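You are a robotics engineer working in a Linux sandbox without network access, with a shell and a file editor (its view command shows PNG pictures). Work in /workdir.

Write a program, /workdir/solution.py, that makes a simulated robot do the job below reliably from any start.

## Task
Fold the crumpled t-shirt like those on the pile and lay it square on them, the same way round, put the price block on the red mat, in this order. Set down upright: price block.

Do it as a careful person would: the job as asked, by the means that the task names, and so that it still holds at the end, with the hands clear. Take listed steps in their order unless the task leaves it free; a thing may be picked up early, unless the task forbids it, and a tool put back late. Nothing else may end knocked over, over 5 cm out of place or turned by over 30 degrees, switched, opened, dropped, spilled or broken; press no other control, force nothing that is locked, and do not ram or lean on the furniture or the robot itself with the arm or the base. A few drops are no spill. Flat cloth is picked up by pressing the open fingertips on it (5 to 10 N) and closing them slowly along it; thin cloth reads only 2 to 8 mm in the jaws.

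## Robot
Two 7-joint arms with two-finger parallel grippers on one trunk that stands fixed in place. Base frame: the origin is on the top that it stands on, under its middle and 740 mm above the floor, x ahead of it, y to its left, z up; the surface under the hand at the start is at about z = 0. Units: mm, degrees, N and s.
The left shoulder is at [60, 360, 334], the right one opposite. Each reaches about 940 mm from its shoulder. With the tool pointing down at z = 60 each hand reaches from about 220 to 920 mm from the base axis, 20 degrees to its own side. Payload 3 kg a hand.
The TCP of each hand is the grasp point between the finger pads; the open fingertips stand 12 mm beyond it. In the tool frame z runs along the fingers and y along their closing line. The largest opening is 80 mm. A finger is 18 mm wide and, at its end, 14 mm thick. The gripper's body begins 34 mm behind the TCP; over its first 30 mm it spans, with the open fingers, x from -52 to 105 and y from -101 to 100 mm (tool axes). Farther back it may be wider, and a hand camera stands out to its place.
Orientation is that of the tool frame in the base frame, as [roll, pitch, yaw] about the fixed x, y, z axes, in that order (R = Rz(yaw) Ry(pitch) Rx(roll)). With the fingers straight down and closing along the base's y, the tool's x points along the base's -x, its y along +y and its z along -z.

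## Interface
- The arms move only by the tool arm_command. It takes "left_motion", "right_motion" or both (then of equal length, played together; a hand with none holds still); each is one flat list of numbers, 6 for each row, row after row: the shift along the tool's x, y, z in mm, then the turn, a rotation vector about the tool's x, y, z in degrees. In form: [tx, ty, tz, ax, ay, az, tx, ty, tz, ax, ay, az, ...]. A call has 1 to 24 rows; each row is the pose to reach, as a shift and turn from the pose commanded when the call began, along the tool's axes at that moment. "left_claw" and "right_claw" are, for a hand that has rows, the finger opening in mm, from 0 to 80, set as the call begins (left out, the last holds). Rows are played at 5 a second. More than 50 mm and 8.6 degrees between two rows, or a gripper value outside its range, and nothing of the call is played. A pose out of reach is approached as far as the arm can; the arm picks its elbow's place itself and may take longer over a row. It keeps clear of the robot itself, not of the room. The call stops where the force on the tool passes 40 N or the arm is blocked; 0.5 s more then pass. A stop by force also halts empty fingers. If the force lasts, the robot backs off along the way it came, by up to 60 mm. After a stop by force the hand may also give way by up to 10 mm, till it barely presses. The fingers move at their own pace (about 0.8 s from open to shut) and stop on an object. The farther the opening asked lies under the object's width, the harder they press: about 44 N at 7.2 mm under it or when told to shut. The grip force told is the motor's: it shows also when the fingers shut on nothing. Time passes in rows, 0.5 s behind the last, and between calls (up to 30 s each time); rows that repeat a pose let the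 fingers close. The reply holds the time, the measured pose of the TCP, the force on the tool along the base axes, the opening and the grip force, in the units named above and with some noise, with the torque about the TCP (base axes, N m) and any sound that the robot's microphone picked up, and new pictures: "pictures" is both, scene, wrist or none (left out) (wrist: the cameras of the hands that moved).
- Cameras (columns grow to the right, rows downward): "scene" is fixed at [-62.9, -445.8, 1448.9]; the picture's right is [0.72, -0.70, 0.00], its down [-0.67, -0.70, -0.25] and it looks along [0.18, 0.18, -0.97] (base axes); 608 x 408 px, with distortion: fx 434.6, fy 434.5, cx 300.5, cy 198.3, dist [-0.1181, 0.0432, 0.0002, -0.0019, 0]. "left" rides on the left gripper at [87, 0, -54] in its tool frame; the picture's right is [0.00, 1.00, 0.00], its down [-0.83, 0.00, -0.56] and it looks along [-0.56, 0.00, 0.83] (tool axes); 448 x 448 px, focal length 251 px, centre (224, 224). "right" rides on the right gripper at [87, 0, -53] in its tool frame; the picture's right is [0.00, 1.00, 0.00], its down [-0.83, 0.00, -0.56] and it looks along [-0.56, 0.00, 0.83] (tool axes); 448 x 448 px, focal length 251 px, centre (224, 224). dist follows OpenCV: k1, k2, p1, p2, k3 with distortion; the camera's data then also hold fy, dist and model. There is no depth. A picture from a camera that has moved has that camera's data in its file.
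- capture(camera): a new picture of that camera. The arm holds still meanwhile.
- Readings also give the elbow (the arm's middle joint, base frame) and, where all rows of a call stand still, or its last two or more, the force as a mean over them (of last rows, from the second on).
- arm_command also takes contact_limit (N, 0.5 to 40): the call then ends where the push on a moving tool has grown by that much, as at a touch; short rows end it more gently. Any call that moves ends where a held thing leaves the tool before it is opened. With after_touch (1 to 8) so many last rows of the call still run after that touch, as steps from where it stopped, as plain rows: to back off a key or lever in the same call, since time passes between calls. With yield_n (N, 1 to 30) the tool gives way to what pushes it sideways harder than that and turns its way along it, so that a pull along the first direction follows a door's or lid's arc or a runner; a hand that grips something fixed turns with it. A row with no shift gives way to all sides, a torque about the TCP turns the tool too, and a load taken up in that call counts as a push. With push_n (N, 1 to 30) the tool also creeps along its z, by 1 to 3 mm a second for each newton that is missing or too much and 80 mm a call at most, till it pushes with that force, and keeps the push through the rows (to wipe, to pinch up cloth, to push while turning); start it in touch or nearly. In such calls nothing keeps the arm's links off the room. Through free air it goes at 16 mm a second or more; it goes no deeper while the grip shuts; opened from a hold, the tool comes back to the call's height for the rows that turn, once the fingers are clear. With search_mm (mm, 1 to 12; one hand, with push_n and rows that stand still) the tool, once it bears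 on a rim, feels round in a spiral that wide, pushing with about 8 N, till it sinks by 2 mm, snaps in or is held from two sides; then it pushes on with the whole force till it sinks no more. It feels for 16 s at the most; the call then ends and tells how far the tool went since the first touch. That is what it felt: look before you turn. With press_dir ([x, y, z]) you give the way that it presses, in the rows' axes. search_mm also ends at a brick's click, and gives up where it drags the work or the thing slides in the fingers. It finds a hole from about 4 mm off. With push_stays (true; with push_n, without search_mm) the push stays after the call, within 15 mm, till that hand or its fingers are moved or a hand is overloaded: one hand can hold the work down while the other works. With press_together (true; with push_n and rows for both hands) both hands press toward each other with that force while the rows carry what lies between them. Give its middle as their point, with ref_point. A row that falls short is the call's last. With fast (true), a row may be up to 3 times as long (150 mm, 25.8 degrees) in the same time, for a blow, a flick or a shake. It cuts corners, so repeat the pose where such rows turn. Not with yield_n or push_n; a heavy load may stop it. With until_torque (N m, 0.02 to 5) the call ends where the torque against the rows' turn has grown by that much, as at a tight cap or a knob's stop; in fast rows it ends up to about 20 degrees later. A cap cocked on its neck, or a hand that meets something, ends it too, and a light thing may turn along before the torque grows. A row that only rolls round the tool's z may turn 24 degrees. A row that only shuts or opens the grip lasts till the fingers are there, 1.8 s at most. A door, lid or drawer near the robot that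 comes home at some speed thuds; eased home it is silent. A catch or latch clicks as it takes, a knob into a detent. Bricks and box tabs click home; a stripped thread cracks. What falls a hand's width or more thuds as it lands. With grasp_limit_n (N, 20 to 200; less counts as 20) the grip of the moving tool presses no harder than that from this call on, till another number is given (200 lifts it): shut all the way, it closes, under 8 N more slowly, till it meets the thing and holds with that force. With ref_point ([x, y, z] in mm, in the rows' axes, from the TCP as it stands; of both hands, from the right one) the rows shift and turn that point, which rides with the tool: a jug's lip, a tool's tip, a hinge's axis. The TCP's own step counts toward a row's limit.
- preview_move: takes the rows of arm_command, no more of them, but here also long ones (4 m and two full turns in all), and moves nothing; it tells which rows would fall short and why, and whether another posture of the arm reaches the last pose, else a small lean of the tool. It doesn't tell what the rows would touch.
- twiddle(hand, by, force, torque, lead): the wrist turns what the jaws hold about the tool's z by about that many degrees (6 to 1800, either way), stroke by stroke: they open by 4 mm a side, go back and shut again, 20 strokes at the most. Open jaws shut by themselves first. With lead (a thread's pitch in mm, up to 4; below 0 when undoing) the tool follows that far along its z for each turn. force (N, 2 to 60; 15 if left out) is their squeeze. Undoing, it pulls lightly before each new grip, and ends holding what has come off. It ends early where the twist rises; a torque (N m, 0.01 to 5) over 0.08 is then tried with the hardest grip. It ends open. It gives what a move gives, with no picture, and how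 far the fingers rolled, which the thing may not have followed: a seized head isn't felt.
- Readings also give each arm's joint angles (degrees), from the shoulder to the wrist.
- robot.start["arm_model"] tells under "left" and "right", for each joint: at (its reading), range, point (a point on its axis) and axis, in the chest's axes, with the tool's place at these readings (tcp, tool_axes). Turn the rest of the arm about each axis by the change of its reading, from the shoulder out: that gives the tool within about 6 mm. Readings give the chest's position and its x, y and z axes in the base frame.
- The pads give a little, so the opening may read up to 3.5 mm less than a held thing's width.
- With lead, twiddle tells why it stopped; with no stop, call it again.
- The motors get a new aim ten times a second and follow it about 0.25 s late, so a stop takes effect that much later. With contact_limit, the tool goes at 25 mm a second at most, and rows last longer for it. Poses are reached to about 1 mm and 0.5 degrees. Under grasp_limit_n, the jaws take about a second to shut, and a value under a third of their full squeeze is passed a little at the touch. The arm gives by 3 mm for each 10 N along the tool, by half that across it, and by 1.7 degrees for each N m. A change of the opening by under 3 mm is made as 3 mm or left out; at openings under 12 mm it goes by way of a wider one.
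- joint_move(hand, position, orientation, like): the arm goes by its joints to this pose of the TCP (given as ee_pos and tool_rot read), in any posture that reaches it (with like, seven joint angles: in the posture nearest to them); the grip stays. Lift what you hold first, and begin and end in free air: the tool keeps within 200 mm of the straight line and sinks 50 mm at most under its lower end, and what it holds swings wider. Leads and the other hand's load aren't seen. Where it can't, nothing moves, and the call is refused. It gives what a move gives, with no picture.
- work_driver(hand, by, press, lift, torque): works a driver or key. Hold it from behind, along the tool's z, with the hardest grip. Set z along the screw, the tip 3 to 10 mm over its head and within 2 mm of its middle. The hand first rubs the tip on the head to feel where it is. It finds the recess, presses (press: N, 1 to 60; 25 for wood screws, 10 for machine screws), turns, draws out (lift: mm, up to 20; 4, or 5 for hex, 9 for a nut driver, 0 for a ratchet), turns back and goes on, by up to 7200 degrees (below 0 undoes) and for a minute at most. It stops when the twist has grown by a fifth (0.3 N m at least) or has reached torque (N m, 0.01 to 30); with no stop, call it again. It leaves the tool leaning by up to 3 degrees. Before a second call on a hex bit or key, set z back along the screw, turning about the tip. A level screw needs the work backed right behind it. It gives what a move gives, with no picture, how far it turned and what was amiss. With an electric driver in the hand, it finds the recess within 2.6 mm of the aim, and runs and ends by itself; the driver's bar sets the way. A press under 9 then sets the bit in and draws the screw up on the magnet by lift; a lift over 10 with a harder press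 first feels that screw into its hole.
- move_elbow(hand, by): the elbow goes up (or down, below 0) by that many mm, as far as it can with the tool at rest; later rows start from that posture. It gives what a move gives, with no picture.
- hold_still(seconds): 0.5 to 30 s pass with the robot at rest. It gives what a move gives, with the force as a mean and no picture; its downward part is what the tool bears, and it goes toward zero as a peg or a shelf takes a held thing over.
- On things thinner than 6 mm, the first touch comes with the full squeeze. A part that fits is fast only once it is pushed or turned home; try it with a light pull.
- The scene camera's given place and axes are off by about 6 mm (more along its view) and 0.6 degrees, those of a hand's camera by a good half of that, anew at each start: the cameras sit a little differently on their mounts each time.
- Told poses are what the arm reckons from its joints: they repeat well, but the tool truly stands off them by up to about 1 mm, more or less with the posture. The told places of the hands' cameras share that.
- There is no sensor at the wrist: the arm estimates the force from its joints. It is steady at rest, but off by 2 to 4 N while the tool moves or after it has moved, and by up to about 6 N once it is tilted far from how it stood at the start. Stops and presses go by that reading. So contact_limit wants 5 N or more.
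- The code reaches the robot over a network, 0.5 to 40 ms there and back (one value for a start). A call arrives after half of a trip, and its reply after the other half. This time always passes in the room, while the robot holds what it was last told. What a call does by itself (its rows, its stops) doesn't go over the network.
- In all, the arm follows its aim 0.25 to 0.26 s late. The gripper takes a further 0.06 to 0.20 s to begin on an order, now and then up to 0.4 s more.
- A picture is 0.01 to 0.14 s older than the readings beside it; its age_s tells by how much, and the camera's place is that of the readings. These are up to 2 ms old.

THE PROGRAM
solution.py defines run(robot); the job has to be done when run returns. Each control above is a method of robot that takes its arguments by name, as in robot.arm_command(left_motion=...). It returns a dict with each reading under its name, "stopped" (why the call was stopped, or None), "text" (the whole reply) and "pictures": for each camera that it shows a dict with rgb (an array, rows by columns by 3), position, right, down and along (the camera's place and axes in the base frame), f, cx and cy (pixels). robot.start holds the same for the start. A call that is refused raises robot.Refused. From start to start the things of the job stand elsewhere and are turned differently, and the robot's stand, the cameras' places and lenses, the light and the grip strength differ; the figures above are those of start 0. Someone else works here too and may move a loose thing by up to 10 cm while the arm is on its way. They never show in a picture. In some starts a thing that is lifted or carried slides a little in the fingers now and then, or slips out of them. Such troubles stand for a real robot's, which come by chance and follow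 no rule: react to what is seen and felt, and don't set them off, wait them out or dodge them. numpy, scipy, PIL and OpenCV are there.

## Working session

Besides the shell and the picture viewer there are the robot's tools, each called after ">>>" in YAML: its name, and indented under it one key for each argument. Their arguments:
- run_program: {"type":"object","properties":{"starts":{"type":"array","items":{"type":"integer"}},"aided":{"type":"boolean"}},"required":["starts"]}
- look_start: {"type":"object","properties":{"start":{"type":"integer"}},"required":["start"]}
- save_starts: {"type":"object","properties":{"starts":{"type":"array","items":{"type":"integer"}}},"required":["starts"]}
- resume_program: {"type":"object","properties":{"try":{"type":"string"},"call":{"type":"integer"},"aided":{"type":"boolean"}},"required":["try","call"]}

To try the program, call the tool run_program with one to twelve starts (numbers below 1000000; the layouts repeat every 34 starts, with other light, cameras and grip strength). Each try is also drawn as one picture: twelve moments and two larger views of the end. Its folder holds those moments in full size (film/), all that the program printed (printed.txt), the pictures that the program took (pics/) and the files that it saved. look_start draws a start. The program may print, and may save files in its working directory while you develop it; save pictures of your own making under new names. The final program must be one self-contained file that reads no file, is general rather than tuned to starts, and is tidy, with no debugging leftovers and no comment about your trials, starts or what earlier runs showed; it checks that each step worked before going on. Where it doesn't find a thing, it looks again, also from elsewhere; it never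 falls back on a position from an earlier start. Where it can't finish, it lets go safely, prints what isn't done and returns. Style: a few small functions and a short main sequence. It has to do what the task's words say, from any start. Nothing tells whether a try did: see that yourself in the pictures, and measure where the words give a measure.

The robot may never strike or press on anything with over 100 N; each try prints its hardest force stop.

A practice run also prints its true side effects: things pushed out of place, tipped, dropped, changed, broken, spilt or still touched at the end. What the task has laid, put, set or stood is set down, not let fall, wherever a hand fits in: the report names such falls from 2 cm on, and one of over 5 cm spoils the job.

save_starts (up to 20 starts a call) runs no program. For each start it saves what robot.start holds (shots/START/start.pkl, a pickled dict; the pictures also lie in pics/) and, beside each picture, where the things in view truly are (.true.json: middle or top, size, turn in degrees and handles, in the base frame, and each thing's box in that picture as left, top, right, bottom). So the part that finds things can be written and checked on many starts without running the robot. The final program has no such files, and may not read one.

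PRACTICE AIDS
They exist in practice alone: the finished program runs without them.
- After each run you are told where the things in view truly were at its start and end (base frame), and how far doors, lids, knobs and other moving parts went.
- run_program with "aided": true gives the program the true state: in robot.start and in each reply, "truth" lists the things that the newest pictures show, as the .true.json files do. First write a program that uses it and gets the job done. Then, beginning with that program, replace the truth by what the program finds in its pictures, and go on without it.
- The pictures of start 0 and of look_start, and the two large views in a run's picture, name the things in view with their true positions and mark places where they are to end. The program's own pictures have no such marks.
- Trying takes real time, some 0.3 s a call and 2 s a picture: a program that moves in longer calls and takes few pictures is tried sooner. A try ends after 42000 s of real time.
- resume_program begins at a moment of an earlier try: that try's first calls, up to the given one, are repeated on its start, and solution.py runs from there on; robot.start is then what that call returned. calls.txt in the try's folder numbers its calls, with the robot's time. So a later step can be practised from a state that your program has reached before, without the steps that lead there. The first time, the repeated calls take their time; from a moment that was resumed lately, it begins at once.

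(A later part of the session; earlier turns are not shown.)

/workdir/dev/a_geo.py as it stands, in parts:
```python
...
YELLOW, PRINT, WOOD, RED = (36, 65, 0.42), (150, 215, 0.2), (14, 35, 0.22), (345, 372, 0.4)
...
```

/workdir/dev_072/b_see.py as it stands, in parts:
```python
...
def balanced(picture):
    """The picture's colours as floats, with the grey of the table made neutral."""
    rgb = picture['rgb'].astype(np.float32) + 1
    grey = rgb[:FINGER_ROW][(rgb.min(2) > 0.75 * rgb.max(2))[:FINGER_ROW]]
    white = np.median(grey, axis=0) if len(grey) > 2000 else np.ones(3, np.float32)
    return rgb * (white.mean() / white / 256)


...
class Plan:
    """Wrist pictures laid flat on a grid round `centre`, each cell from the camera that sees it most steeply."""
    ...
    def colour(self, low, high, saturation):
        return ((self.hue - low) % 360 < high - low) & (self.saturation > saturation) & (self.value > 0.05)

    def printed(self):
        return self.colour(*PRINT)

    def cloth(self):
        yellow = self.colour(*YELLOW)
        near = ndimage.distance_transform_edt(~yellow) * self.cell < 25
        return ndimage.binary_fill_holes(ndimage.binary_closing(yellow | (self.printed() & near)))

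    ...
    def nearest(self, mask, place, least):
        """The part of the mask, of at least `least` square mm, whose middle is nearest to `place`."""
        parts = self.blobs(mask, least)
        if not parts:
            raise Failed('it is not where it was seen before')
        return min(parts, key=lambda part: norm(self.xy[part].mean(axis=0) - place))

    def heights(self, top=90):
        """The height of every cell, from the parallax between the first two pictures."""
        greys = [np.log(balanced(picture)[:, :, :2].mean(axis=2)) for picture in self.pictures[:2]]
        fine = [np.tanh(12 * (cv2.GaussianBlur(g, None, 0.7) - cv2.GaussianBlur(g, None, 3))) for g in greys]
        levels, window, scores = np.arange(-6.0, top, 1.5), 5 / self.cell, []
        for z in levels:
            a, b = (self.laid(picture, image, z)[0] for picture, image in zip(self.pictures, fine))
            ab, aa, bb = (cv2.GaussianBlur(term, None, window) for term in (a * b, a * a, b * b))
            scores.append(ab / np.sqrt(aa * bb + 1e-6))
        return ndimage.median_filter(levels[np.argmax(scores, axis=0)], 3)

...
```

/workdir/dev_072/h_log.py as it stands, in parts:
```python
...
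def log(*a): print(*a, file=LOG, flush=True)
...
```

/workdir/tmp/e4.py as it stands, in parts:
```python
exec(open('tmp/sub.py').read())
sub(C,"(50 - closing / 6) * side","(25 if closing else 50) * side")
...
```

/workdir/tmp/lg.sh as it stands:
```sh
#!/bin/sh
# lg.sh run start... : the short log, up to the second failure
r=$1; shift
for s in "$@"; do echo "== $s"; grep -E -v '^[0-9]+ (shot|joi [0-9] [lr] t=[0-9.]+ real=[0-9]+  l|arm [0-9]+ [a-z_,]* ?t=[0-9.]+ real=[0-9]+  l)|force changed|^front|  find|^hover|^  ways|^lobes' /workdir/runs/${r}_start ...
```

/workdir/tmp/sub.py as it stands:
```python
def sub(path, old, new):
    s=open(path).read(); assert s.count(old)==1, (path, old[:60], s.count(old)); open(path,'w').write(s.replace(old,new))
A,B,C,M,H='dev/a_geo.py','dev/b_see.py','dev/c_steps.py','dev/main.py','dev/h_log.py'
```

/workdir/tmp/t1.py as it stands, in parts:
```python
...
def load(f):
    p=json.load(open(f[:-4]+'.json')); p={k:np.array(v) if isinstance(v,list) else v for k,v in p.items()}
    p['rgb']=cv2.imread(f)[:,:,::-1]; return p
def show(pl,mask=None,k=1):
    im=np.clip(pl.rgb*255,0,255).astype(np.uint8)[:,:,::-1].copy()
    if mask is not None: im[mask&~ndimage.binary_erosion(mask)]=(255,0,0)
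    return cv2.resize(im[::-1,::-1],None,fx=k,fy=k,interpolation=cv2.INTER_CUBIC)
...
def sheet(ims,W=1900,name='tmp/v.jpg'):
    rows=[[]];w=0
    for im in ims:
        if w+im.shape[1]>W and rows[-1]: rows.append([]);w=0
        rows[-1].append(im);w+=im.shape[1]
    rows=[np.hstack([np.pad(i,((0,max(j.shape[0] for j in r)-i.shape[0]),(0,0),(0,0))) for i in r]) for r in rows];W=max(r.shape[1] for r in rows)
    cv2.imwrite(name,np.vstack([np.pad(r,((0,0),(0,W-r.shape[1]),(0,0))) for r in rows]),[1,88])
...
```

View /workdir/tmp/v.jpg

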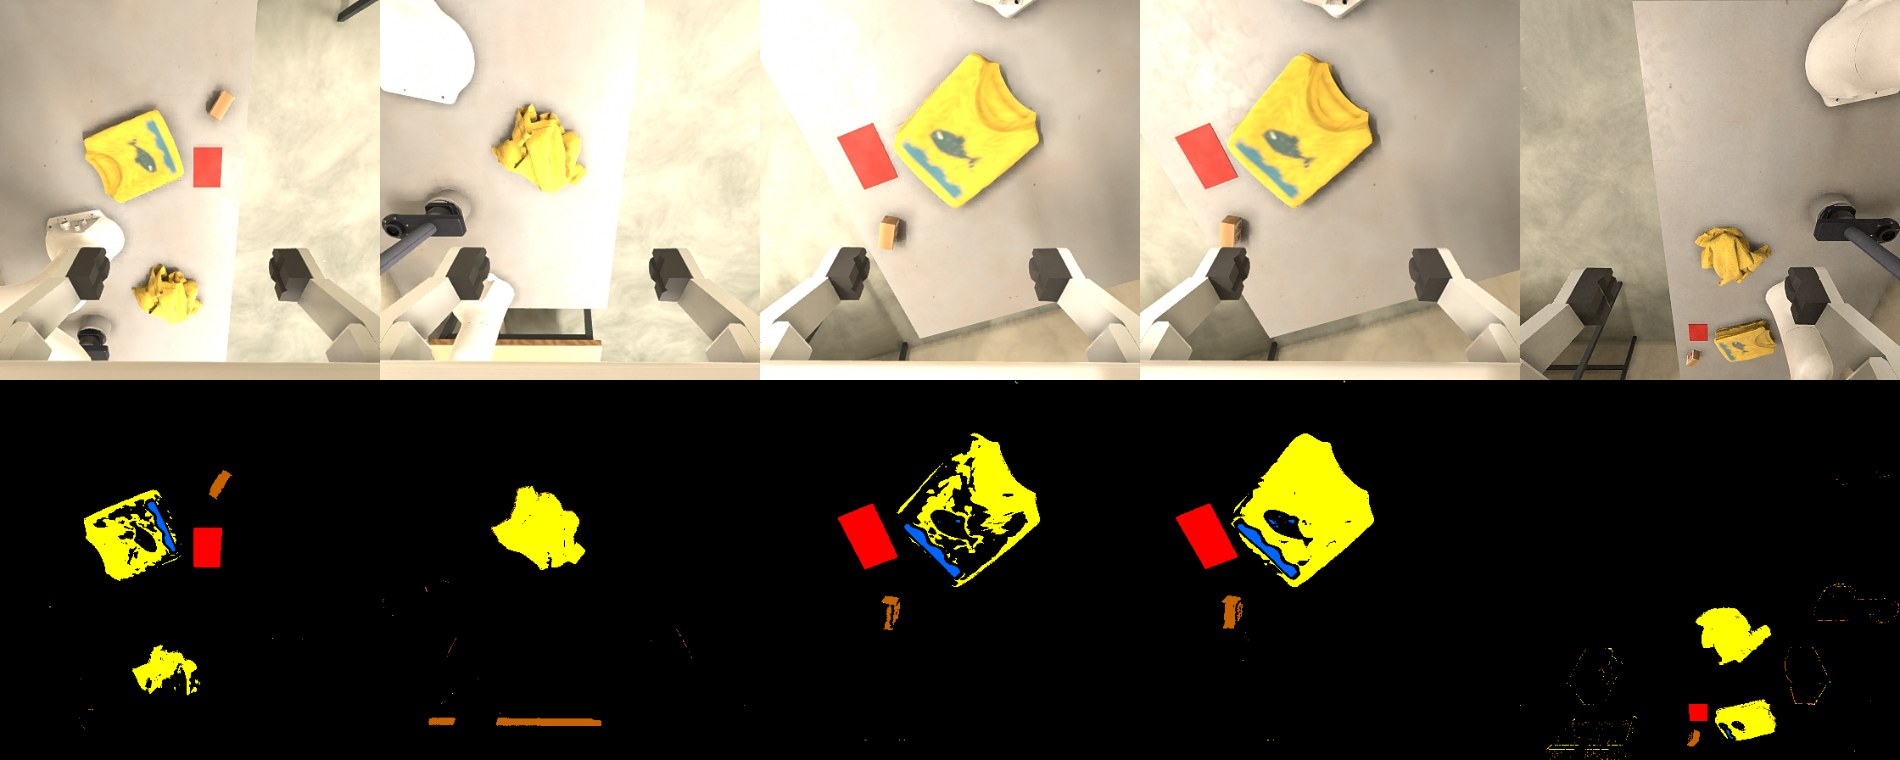

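```bash
cd /workdir; cat > tmp/o2.py <<'E'
exec(open('tmp/t1.py').read().split("if __name__")[0])
d='runs/077_start474/pics/'
p=load(d+'015_left.png'); b=balanced(p); hsv=cv2.cvtColor(b,cv2.COLOR_RGB2HSV)
for n,(x,y) in dict(y1=(205,140),y2=(230,130),y3=(280,160),y4=(290,120),whale=(228,172),water=(205,210),wood=(150,275),wood2=(158,262),red=(122,183),tab=(200,60),tab2=(60,100),tab3=(380,200)).items():
    print(n,p['rgb'][y-1:y+2,x-1:x+2].reshape(-1,3).mean(0).round(),(b[y,x]*256).round(),hsv[y,x].round(2))
p=load(d+'010_left.png'); b=balanced(p); hsv=cv2.cvtColor(b,cv2.COLOR_RGB2HSV)
for n,(x,y) in dict(y1=(190,180),y2=(200,200),tab=(250,100)).items():
    print(n,p['rgb'][y-1:y+2,x-1:x+2].reshape(-1,3).mean(0).round(),(b[y,x]*256).round(),hsv[y,x].round(2))
# how common is clipping
import collections
rows=[]
seen=set()
for f in sorted(glob.glob('runs/0[3-7]*/pics/000_left.png')):
    s=f.split('start')[1].split('/')[0]
    if s in seen: continue
    seen.add(s)
    fs=sorted(glob.glob(f[:-12]+'0[0-2]*_[lr]*.png'))[2:9]
    worst=0
    for g in fs:
        im=cv2.imread(g)[:284,:,::-1].astype(int)
        y=(im[...,2]<0.6*im[...,1])&(im[...,1]>0.7*im[...,0])&(im[...,1]>80)
        if y.sum()>1500: worst=max(worst,(im[...,0][y]>249).mean())
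    rows.append((round(worst,2),f.split('/')[1]))
print(len(rows),sorted(rows)[::-1][:25])
E
python3 tmp/o2.py
```

```text
y1 [254. 242.  83.] [236. 241.  92.] [62.03  0.62  0.94]
y2 [255. 254.  88.] [236. 254.  99.] [66.94  0.61  0.99]
y3 [254. 239.  82.] [235. 238.  91.] [61.21  0.62  0.93]
y4 [251. 196.  69.] [230. 192.  74.] [45.32  0.68  0.9 ]
whale [135. 151. 130.] [126. 151. 145.] [1.6632e+02 1.6000e-01 5.9000e-01]
water [214. 225. 158.] [204. 227. 179.] [89.34  0.21  0.89]
wood [254. 193. 122.] [234. 192. 134.] [34.35  0.43  0.92]
wood2 [151. 108.  68.] [144. 111.  80.] [29.09  0.44  0.56]
red [255. 106.  88.] [236. 106.  97.] [4.03 0.59 0.92]
tab [255. 243. 222.] [236. 242. 245.] [2.011e+02 4.000e-02 9.600e-01]
tab2 [255. 255. 255.] [236. 254. 282.] [2.1641e+02 1.6000e-01 1.1000e+00]
tab3 [204. 186. 163.] [190. 186. 182.] [28.45  0.04  0.74]
y1 [254. 254. 102.] [240. 248. 114.] [63.89  0.54  0.97]
y2 [255. 255. 120.] [241. 248. 134.] [64.07  0.46  0.97]
tab [255. 255. 235.] [241. 248. 262.] [2.1789e+02 8.0000e-02 1.0200e+00]
159 [(np.float64(0.93), '077_start474'), (np.float64(0.65), '073_start418'), (np.float64(0.44), '070_start349'), (np.float64(0.44), '062_start182'), (np.float64(0.41), '064_start241'), (np.float64(0.4), '062_start201'), (np.float64(0.39), '063_start225'), (np.float64(0.33), '072_start401'), (np.float64(0.33), '064_start240'), (np.float64(0.25), '071_start321'), (np.float64(0.24), '072_start376'), (np.float64(0.22), '071_start330'), (np.float64(0.22), '070_start346'), (np.float64(0.19), '072_start405'), (np.float64(0.19), '051_start105'), (np.float64(0.16), '063_start209'), (np.float64(0.16), '062_start177'), (np.float64(0.15), '073_start413'), (np.float64(0.1), '052_start68'), (np.float64(0.08), '053_start129'), (np.float64(0.08), '051_start108'),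 (np.float64(0.07), '077_start473'), (np.float64(0.07), '066_start293'), (np.float64(0.07), '051_start112'), (np.float64(0.06), '077_start454')]
```

```bash
cd /workdir; cp -r dev dev_077; cat > tmp/e1.py <<'E'
exec(open('tmp/sub.py').read())
sub(B,'''    """The picture's colours as floats, with the grey of the table made neutral."""
    rgb = picture['rgb'].astype(np.float32) + 1
''','''    """The picture's colours as floats, with the grey of the table made neutral and burnt-out red made up for."""
    rgb = picture['rgb'].astype(np.float32) + 1
''')
sub(B,'''np.ones(3, np.float32)
''','''np.ones(3, np.float32)
    rgb[..., 0] += 2.5 * np.maximum(rgb[..., 0] - 246, 0)
''')
sub(B,"np.log(balanced(picture)[:, :, :2].mean(axis=2)) for","np.log(1 + picture['rgb'][:, :, :2].mean(axis=2, dtype=np.float32)) for")
E
python3 tmp/e1.py; cat > tmp/o1.py <<'E'
exec(open('tmp/t1.py').read().split("if __name__")[0])
ims=[]
for r in ['077_start474','073_start418','070_start349','062_start182','064_start241']:
  fs=sorted(glob.glob('runs/%s/pics/0[0-2]*_[lr]*.png'%r))[2:9]
  def clip(g):
    im=cv2.imread(g)[:284,:,::-1].astype(int); y=(im[...,2]<0.6*im[...,1])&(im[...,1]>0.7*im[...,0])&(im[...,1]>80); return (im[...,0][y]>249).sum()
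  for f in sorted(fs,key=clip)[-2:]:
    p=load(f); ims.append(p['rgb'][:284,:,::-1].copy()); b=balanced(p); h,s,v=cv2.split(cv2.cvtColor(b,cv2.COLOR_RGB2HSV))
    im=np.zeros((448,448,3),np.uint8)
    for c,col in ((YELLOW,(0,255,255)),(PRINT,(255,100,0)),(WOOD,(0,100,200)),(RED,(0,0,255))):
        im[((h-c[0])%360<c[1]-c[0])&(s>c[2])&(v>.05)]=col
    ims.append(im[:284])
sheet(ims,1800)
E
python3 tmp/o1.py
```

```text
(no output)
```

View /workdir/tmp/v.jpg

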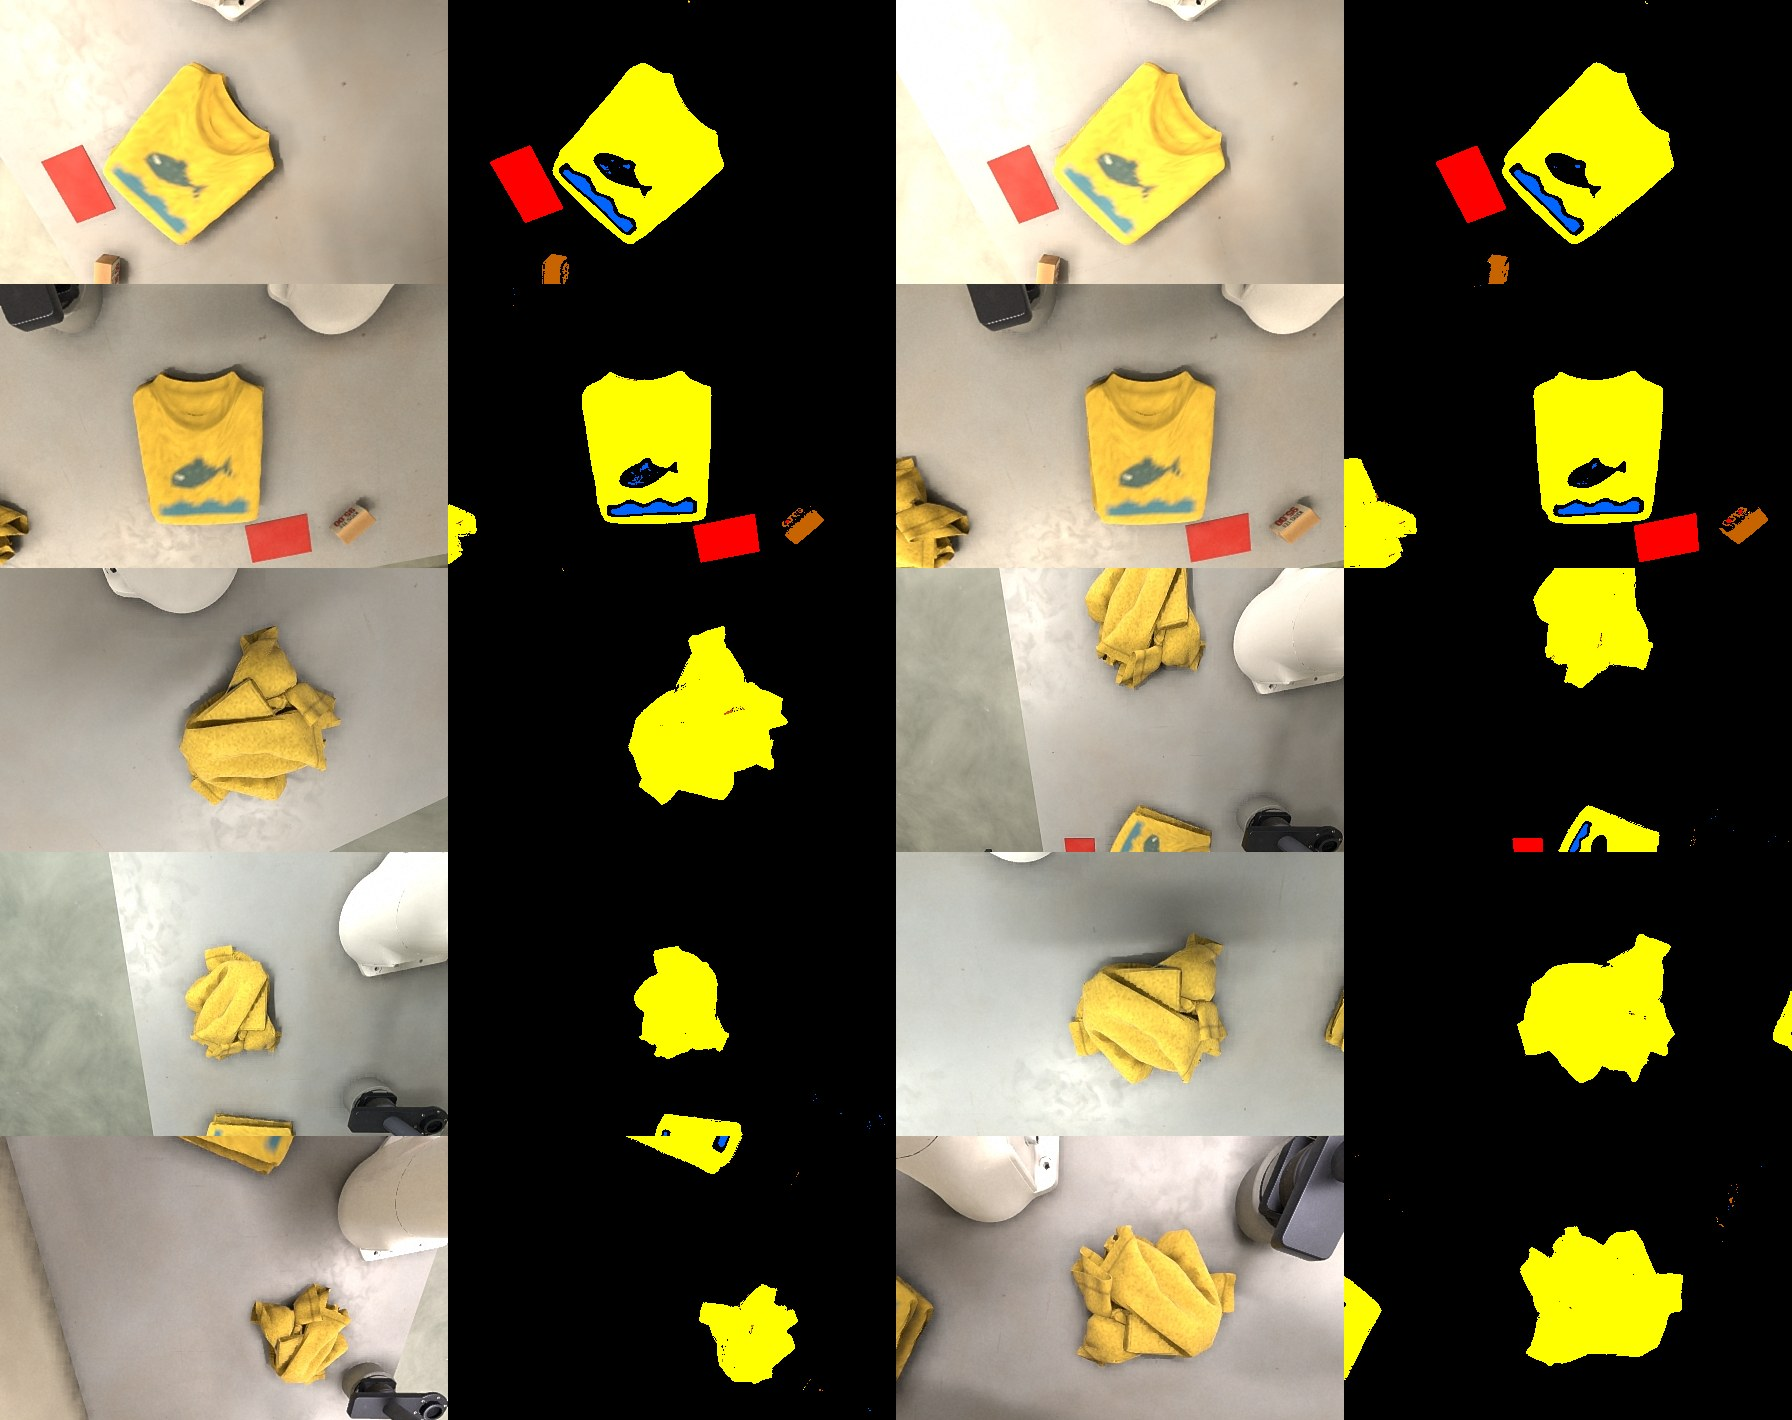

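```bash
cd /workdir; cat > tmp/o3.py <<'E'
exec(open('tmp/t1.py').read().split("if __name__")[0])
seen=set(); R=[]
for d in sorted(glob.glob('runs/0[5-7]*')):
    s=d.split('start')[1]
    if s in seen: continue
    seen.add(s)
    fs=sorted(f for f in glob.glob(d+'/pics/0[0-2]*_[lr]*.png') if '/000_' not in f)
    fs=[f for f in fs if 385<json.load(open(f[:-4]+'.json'))['position'][2]<425][:1]
    if not fs: continue
    p=load(fs[0]); c=p['position'][:2]+p['along'][:2]*(p['position'][2]-40)/-p['along'][2]
    pl=Plan([p],c,230,z=35)
    try: m=pl.nearest(pl.cloth(),c,15000)
    except Failed: continue
    R.append((int((m&pl.printed()).sum()*4),int((m&pl.colour(110,215,.14)).sum()*4),int((~m&pl.colour(110,215,.14)).sum()*4),int((~m&pl.printed()).sum()*4),d[5:]))
print(len(R),sorted(R)[:12]); print(sorted(R,key=lambda r:-r[2])[:8])
E
python3 tmp/o3.py; cat tmp/seq.py | head -30; cat tmp/pz.py
```

```text
147 [(1700, 2900, 0, 0, '062_start203'), (1704, 2944, 0, 0, '063_start237'), (1708, 2952, 0, 0, '073_start418'), (1740, 2892, 0, 0, '064_start243'), (1748, 2944, 0, 0, '073_start413'), (1760, 3088, 0, 0, '077_start474'), (1772, 2996, 0, 0, '062_start175'), (1780, 2940, 0, 0, '062_start202'), (1784, 3096, 0, 0, '066_start293'), (1808, 2812, 0, 0, '052_start58'), (1812, 3008, 0, 0, '054_start145'), (1824, 2904, 0, 0, '077_start469')]
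[(2308, 3168, 8, 0, '054_start138'), (2604, 3372, 8, 4, '070_start346'), (2308, 3204, 4, 4, '071_start312'), (2104, 3368, 0, 0, '051_start59'), (1980, 3208, 0, 0, '052_start38'), (1808, 2812, 0, 0, '052_start58'), (2316, 3216, 0, 0, '052_start68'), (2184, 3260, 0, 0, '052_start89')]
# seq.py RUN.. : every look at the packet from the half fold on, collar down
exec(open('tmp/t1.py').read().split("if __name__")[0])
import re
rows=[]; S=200
def upright(P,v,z,half=140,size=S):
    f=Frame(v[:2],v[2]); g=np.linspace(-half,half,size); xy=f.origin+np.stack(np.meshgrid(g,g,indexing='ij'),-1)@f.axes
    pl=Plan(P,np.array(v[:2]),200,cell=1.0,z=z); im=show(pl); q=np.array([px(pl,p) for p in [f.at(-half,-half),f.at(-half,half),f.at(half,-half)]],np.float32)
    return cv2.warpAffine(im,cv2.getAffineTransform(q,np.float32([(0,0),(size,0),(0,size)])),(size,size))
if __name__=='__main__':
  ims=[]
  for d in [d for r in sys.argv[1:] for d in sorted(glob.glob(f'runs/{r}*'))]:
    L=open(d+'/log.txt').read().split('\n'); fs=sorted(f for f in glob.glob(d+'/pics/*.png') if '/000_' not in f); k=len(fs)-sum(bool(re.match(r'\d+ shot',l)) for l in L); on=k>0; n=0; tag=''; last=None
    for l in L:
        if re.match(r'\d+ shot',l): k+=1
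        if l.startswith('strip'): on=True
        if l.startswith('draw'): tag='tow'+l.split()[1]
        m=re.match(r'folded \[ *(-?\d+)\. +(-?\d+)\.\] (-?[\d.]+) (\d+)x(\d+) top (\d+)',l)
        if m and on:
            v=list(map(float,m.groups()))
            if 30<v[5]<42 and not tag or last and norm(np.subtract(v[:2],last[:2]))<3: continue
            last=v; im=upright([load(f) for f in fs[k-2:k]],v,v[5]-8)
            cv2.putText(im,'%s %dx%d %s'%(d.split('start')[1] if n==0 else '',v[3],v[4],tag),(2,12),0,.45,(255,255,255),1); ims.append(im); n+=1; tag=''
  sheet(ims,2000)
# pz.py run.. : raw wrist pictures at the drift look, and the packet after the half fold
exec(open('tmp/t1.py').read().split("if __name__")[0])
import re
ims=[]
for d in [d for r in sys.argv[1:] for d in sorted(glob.glob(f'runs/{r}*'))]:
    fs=sorted(f for f in glob.glob(d+'/pics/*.png') if '/000_' not in f); L=open(d+'/log.txt').read().split('\n')
    k=len(fs)-sum(bool(re.match(r'\d+ shot',l)) for l in L)
    for l in L:
        if re.match(r'\d+ shot',l): k+=1
        elif l.startswith('drift'):
            for f in fs[k-2:k]: im=cv2.resize(cv2.imread(f)[:340],None,fx=1.05,fy=1.05); cv2.putText(im,d[5:]+f[-9:-4],(4,14),0,.45,(255,255,255),1); ims.append(im)
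sheet(ims,1900)
```

```bash
cd /workdir; N=3 W=190 sh tmp/lg.sh 077 454 451 469
```

```text
== 454
trueblock (436.0, 358.0, 30.0)
truepile (273.0, 151.0, 173.0)
folded [270. 153.] 172.7 225x184 top 33
site 519.0 [ 317. -207.] [ 90. -25.] 0.0 [[438.0, 365.0]] 
cuffs [6. 6.] [-47. -23.]
hem 319 0.977
flat [ 87. -19.] -1.5 321 0.983 421.0
 grip 70 -135 -85 38
 grip 296 -178 -85 54
leans 
aside [ 98. -142.] -1.5 [105. 370.]
 grip 42 113 39 62
 grip 326 187 39 80
leans 
NOT DONE fold_side
 grip 326 48 39 -29
leans 
strip [ 86. -155.] 1.5 428.0 413 38 82 w 190
strip [ 86. -155.] 1.5 428.0 409 38 -78 w 190
leans [-10, -10]
drift -3 -20 w 189
 ['right SHORT row 5 (row 5: meets the other arm; short by 6.0 mm and 0.0 degrees)']
 ['right SHORT row 5 (row 5: meets the other arm; short by 4.0 mm and 2.0 degrees)']
folded [269. 153.] 172.9 224x183 top 36
folded [ 284. -177.] 178.1 204x201 top 27
peep 1 42 7
peep -1 -24 2
stage False (25, '[ 165. -140.] 172.9')
stage True (25, '[ 165. -140.] 172.9')
folded [ 162. -142.] 171.9 211x205 top 24
peep 1 36 8
161 preview left row 1, 2, 3 (row 1: meets the robot's body; short by 40.0 mm and 0.0 degrees; 
folded [ 162. -143.] 171.9 210x206 top 22
landing [0 0]
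draw -103 [-13. -59.] 63
leans [1]
peek0 1
peek1 1
folded [265. 117.] 175.3 215x305 top 54
square [ -98. -108.] [ 95. 142.]
trueblock (423.0, 226.0, 0.0)
trueblock (424.0, 226.0, 0.0)
on mat [2. 1.]
== 451
trueblock (453.0, 296.0, 95.0)
truepile (229.0, 92.0, 158.0)
folded [224. 93.] 157.6 223x182 top 36
site 517.0 [ 289. -388.] [ 90. -25.] 0.0 [[451.0, 300.0]] 
cuffs [ 9. 10.] [-48. -22.]
hem 314 0.975
flat [ 89. -19.] -1.5 316 0.985 428.0
 grip 66 -130 -84 33
 grip 326 -165 -84 43
leans 
aside [ 99. -184.] -1.5 [105. 370.]
 grip 42 111 41 58
 grip 320 204 41 80
truepile (234.0, 100.0, 156.0)
leans 
NOT DONE fold_side
 grip 326 59 41 -20
leans 
strip [ 89. -177.] -3.0 435.0 426 38 76 w 171
strip [ 89. -177.] -3.0 435.0 423 38 -68 w 171
125 preview right row 9, 10, 11 (row 9: joint 4 at its end; short by 7.0 mm and 1.0 degrees; 
127 preview right row 11, 12 (row 11: meets the robot's body; short by 12.0 mm and 4.0 degrees; 
leans [-5, 0]
drift -2 -5 w 191
 ['right SHORT row 3 (row 3: joint 4 at its end; short by 14.0 mm and 1.0 degrees)']
FAILED fold_half an arm did not get there: out of reach
folded [229. 99.] 155.5 225x187 top 33
folded [ 317. -192.] -180.0 194x190 top 26
peep 1 -36 0
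peep -1 -60 8
stage False (25, '[ 118. -175.] 155.5')
stage True (25, '[ 118. -175.] 155.5')
158 preview left row 7, 8 (row 7: meets the robot's body; short by 20.0 mm and 4.0 degrees; 
160 preview left row 8 (row 8: meets the robot's body; short by 28.0 mm and 7.0 degrees; 
169 joint_move REFUSED right [ 330. -640. 480.] [ -40. -37. -0. 135. -0. 72. -130.] noway
folded [ 121. -177.] 157.8 203x191 top 26
peep 1 -6 2
peep -1 -60 6
landing [0 0]
draw -87 [ 0. -37.] 77
leans [15]
peek0 1
truepile (236.0, 105.0, 157.0)
peek1 1
folded [224. 109.] 158.2 217x193 top 64
square [-96. -97.] [108. 86.]
trueblock (449.0, 295.0, 95.0)
trueblock (420.0, 126.0, 0.0)
trueblock (420.0, 126.0, 0.0)
on mat [1. 6.]
== 469
trueblock (345.0, 818.0, -37.0)
truepile (127.0, 640.0, -169.0)
folded [128. 641.] -169.4 225x187 top 32
site 419.0 [167. 58.] [58. 0.] 0.0 [[343.0, 819.0]] 
cuffs [17. -1.] [-6. -4.]
hem 318 0.985
flat [67. 4.] -1.0 320 0.987 374.0
 grip 58 -135 -87 37
 grip 320 -159 -87 34
leans 
aside [ 65. -116.] -1.0 [125. 315.]
 grip 58 104 49 43
 grip 326 198 49 80
leans 
aside [ 8. -166.] 0.0 [135. 325.]
strip [ 9. -166.] -0.5 437.0 419 38 91 w 210
strip [ 9. -166.] -0.5 437.0 407 38 -89 w 210
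leans [-9, -2]
drift 84 -18 w 292
folded [127. 642.] -168.7 224x185 top 34
folded [ 307. -161.] 177.7 273x281 top 16
FAILED stack the shirt has not kept its shape
folded [127. 642.] -169.0 225x187 top 32
folded [ 306. -161.] -180.0 274x280 top 15
FAILED stack the shirt has not kept its shape
folded [127. 642.] -168.7 227x187 top 32
folded [ 306. -161.] -180.0 276x280 top 14
FAILED stack the shirt has not kept its shape
folded [127. 642.] -169.0 226x187 top 32
folded [ 307. -161.] 177.8 273x281 top 15
FAILED stack the shirt has not kept its shape
```

```bash
cd /workdir; cat tmp/flat.py; cat > tmp/a1.py <<'E'
# a1.py run_start.. : every outline look from 'flat' on, and the packet
exec(open('tmp/t1.py').read().split("if __name__")[0])
import re
ims=[]
for r in sys.argv[1:]:
    d='runs/'+r; L=open(d+'/log.txt').read().split('\n'); fs=sorted(f for f in glob.glob(d+'/pics/*.png') if '/000_' not in f); k=len(fs)-sum(bool(re.match(r'\d+ shot',l)) for l in L); on=False; prev=''
    for l in L:
        if l.startswith('hem'): on=True
        if l.startswith('stage'): break
        if re.match(r'\d+ shot',l):
            k+=1
            if on and 'shot left' in prev and 'shot right' in l:
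                P=[load(f) for f in fs[k-2:k]]
                if P[0]['position'][2]>420:
                    c=np.mean([p['position'][:2] for p in P],0); pl=Plan(P,c+[20,0],(250,270),cell=1.5,z=5); im=show(pl); cv2.putText(im,r[-3:]+' '+l.split()[0],(2,12),0,.45,(255,255,255),1); ims.append(im)
        prev=l
sheet(ims,1900)
E
python3 tmp/a1.py 077_start454 077_start451 077_start469
```

```text
# flat.py TAG K run... : the look before each log line that starts with TAG (regex)
exec(open('tmp/t1.py').read().split("if __name__")[0])
import re
ims=[]; K=float(sys.argv[2]); most=int(sys.argv[3])
for d in [d for r in sys.argv[4:] for d in sorted(glob.glob(f'runs/{r}*'))]:
    fs=sorted(f for f in glob.glob(d+'/pics/*.png') if '/000_' not in f); L=open(d+'/log.txt').read().split('\n')
    k=len(fs)-sum(bool(re.match(r'\d+ shot',l)) for l in L); done=set()
    for l in L:
        if re.match(r'\d+ shot',l): k+=1
        elif re.match(sys.argv[1],l) and k not in done and len(done)<most:
            done.add(k); a,b=fs[k-2:k]; P=[load(a),load(b)]; two=a[-8:]!=b[-8:]
            c=np.mean([p['position'][:2] for p in P],0)
            if not two: c=c+35*way(heading(P[0]['down']))
            half=290 if two else 175
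            pl=Plan(P,c,half,cell=half/150/K,z=4 if two else 30); im=show(pl)
            for x in range(-300,800,100):
                for y in range(-900,1100,100): cv2.circle(im,px(pl,(x,y)),1,(0,0,255),-1)
            cv2.putText(im,'%s %s %s'%(d[5:8],d[14:],l.strip()[:5]),(4,14),0,.45,(255,255,255),1); ims.append(im)
sheet(ims,1920)
```

View /workdir/tmp/v.jpg

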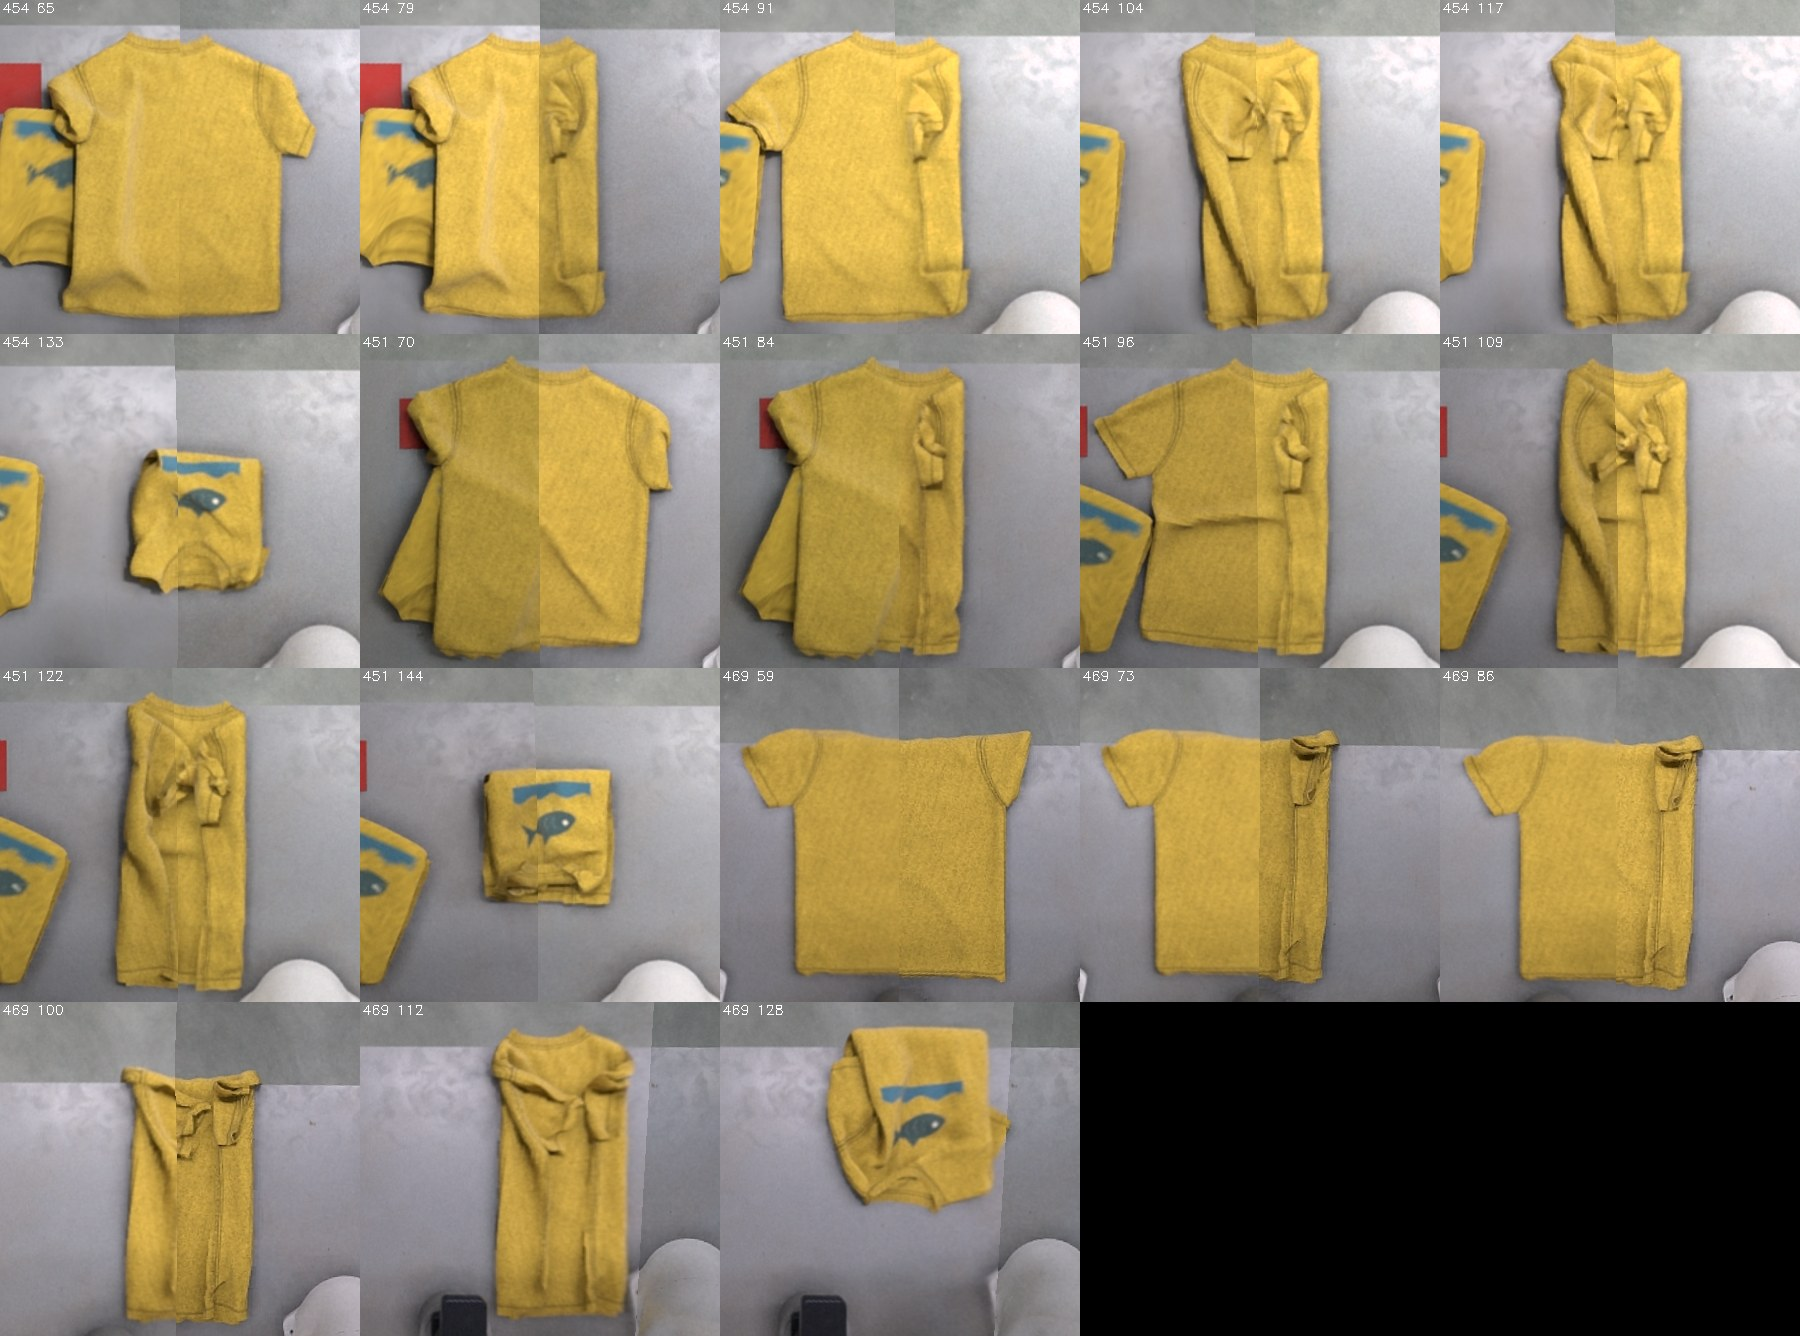

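```bash
cd /workdir; cat > tmp/a2.py <<'E'
# a2.py CLASS runs: the look after the second side fold
exec(open('tmp/t1.py').read().split("if __name__")[0])
import re
CL={'C':(9,10,12,23,25),'B':(2,7,17,21,24,28,31,5,32,33),'A':(0,1,3,4,6,8,11,13,14,15,16,18,19,22,26,29,30)}[sys.argv[1]]
ims=[]
for d in [d for r in sys.argv[2:] for d in sorted(glob.glob(f'runs/{r}*'))]:
    s=int(d.split('start')[1])
    if s%34 not in CL or not glob.glob(d+'/log.txt'): continue
    L=open(d+'/log.txt').read().split('\n'); fs=sorted(f for f in glob.glob(d+'/pics/*.png') if '/000_' not in f); k=len(fs)-sum(bool(re.match(r'\d+ shot',l)) for l in L); on=0; g=''
    for l in L:
        if re.match(r'\d+ shot',l): k+=1
        if l.startswith('aside'): on=1
        if on==1 and l.startswith('  grip'): g=' '.join(l.split()[1:])
        if on==1 and g and l.startswith(('NOT DONE','strip')):
            on=2; P=[load(f) for f in fs[k-2:k]]; c=np.mean([p['position'][:2] for p in P],0); pl=Plan(P,c+[20,0],(250,260),cell=1.5,z=5)
            m=pl.nearest(pl.cloth(),c,15000); c=pl.xy[m].mean(0); pl=Plan(P,c,(240,135),cell=1.45,z=8); im=show(pl)
            cv2.putText(im,'%s %d L%d %s'%(d[5:8],s,s%34,l[:3]),(2,12),0,.45,(255,255,255),1); cv2.putText(im,g,(2,26),0,.45,(255,255,255),1); ims.append(im)
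sheet(ims,1900)
E
python3 tmp/a2.py C 06[2-9] 07
```

```text
(no output)
```

View /workdir/tmp/v.jpg

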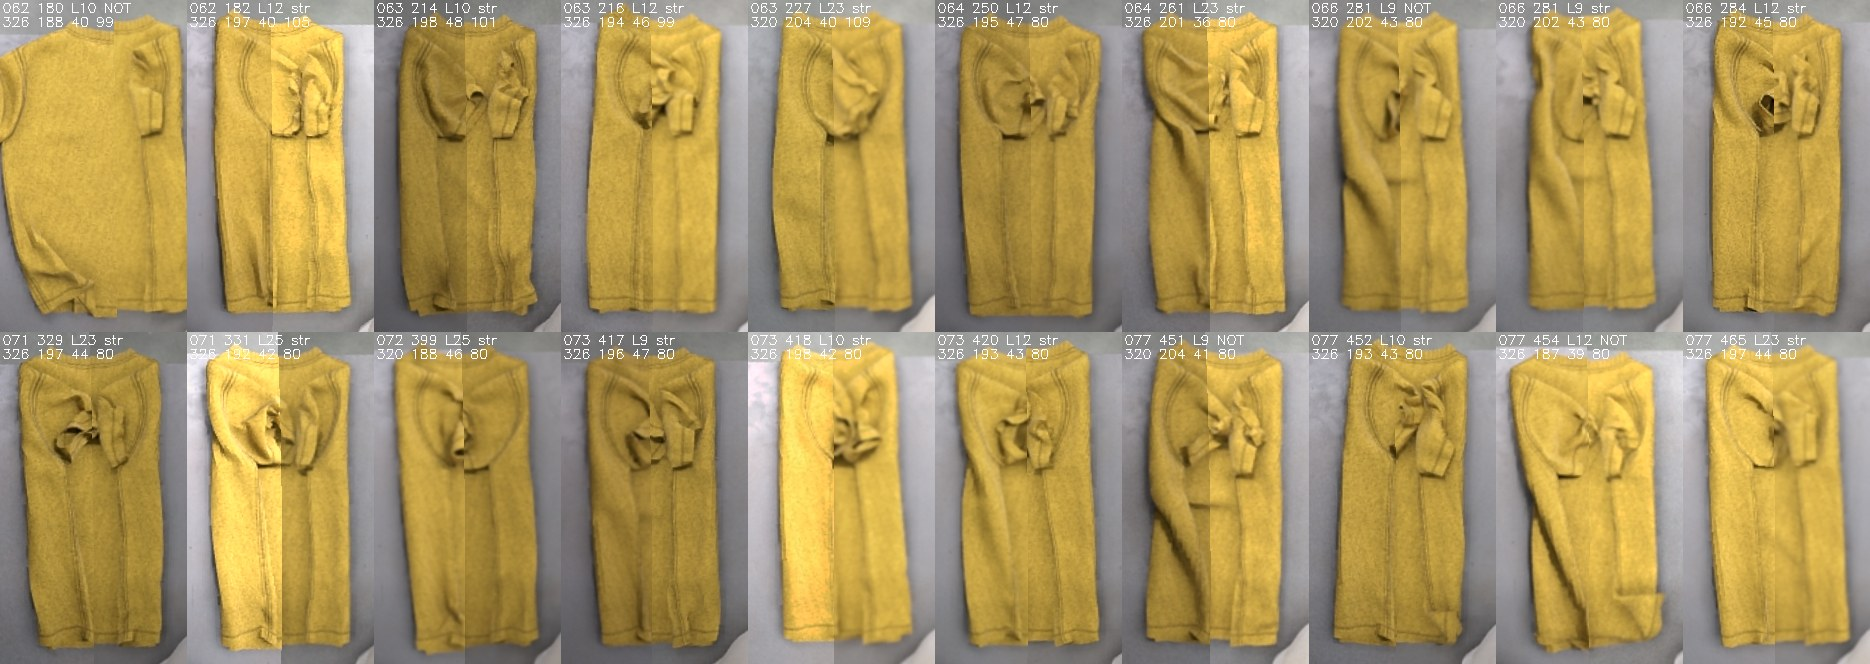

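```bash
cd /workdir; python3 tmp/a2.py B 06[2-9] 07
```

```text
(no output)
```

View /workdir/tmp/v.jpg

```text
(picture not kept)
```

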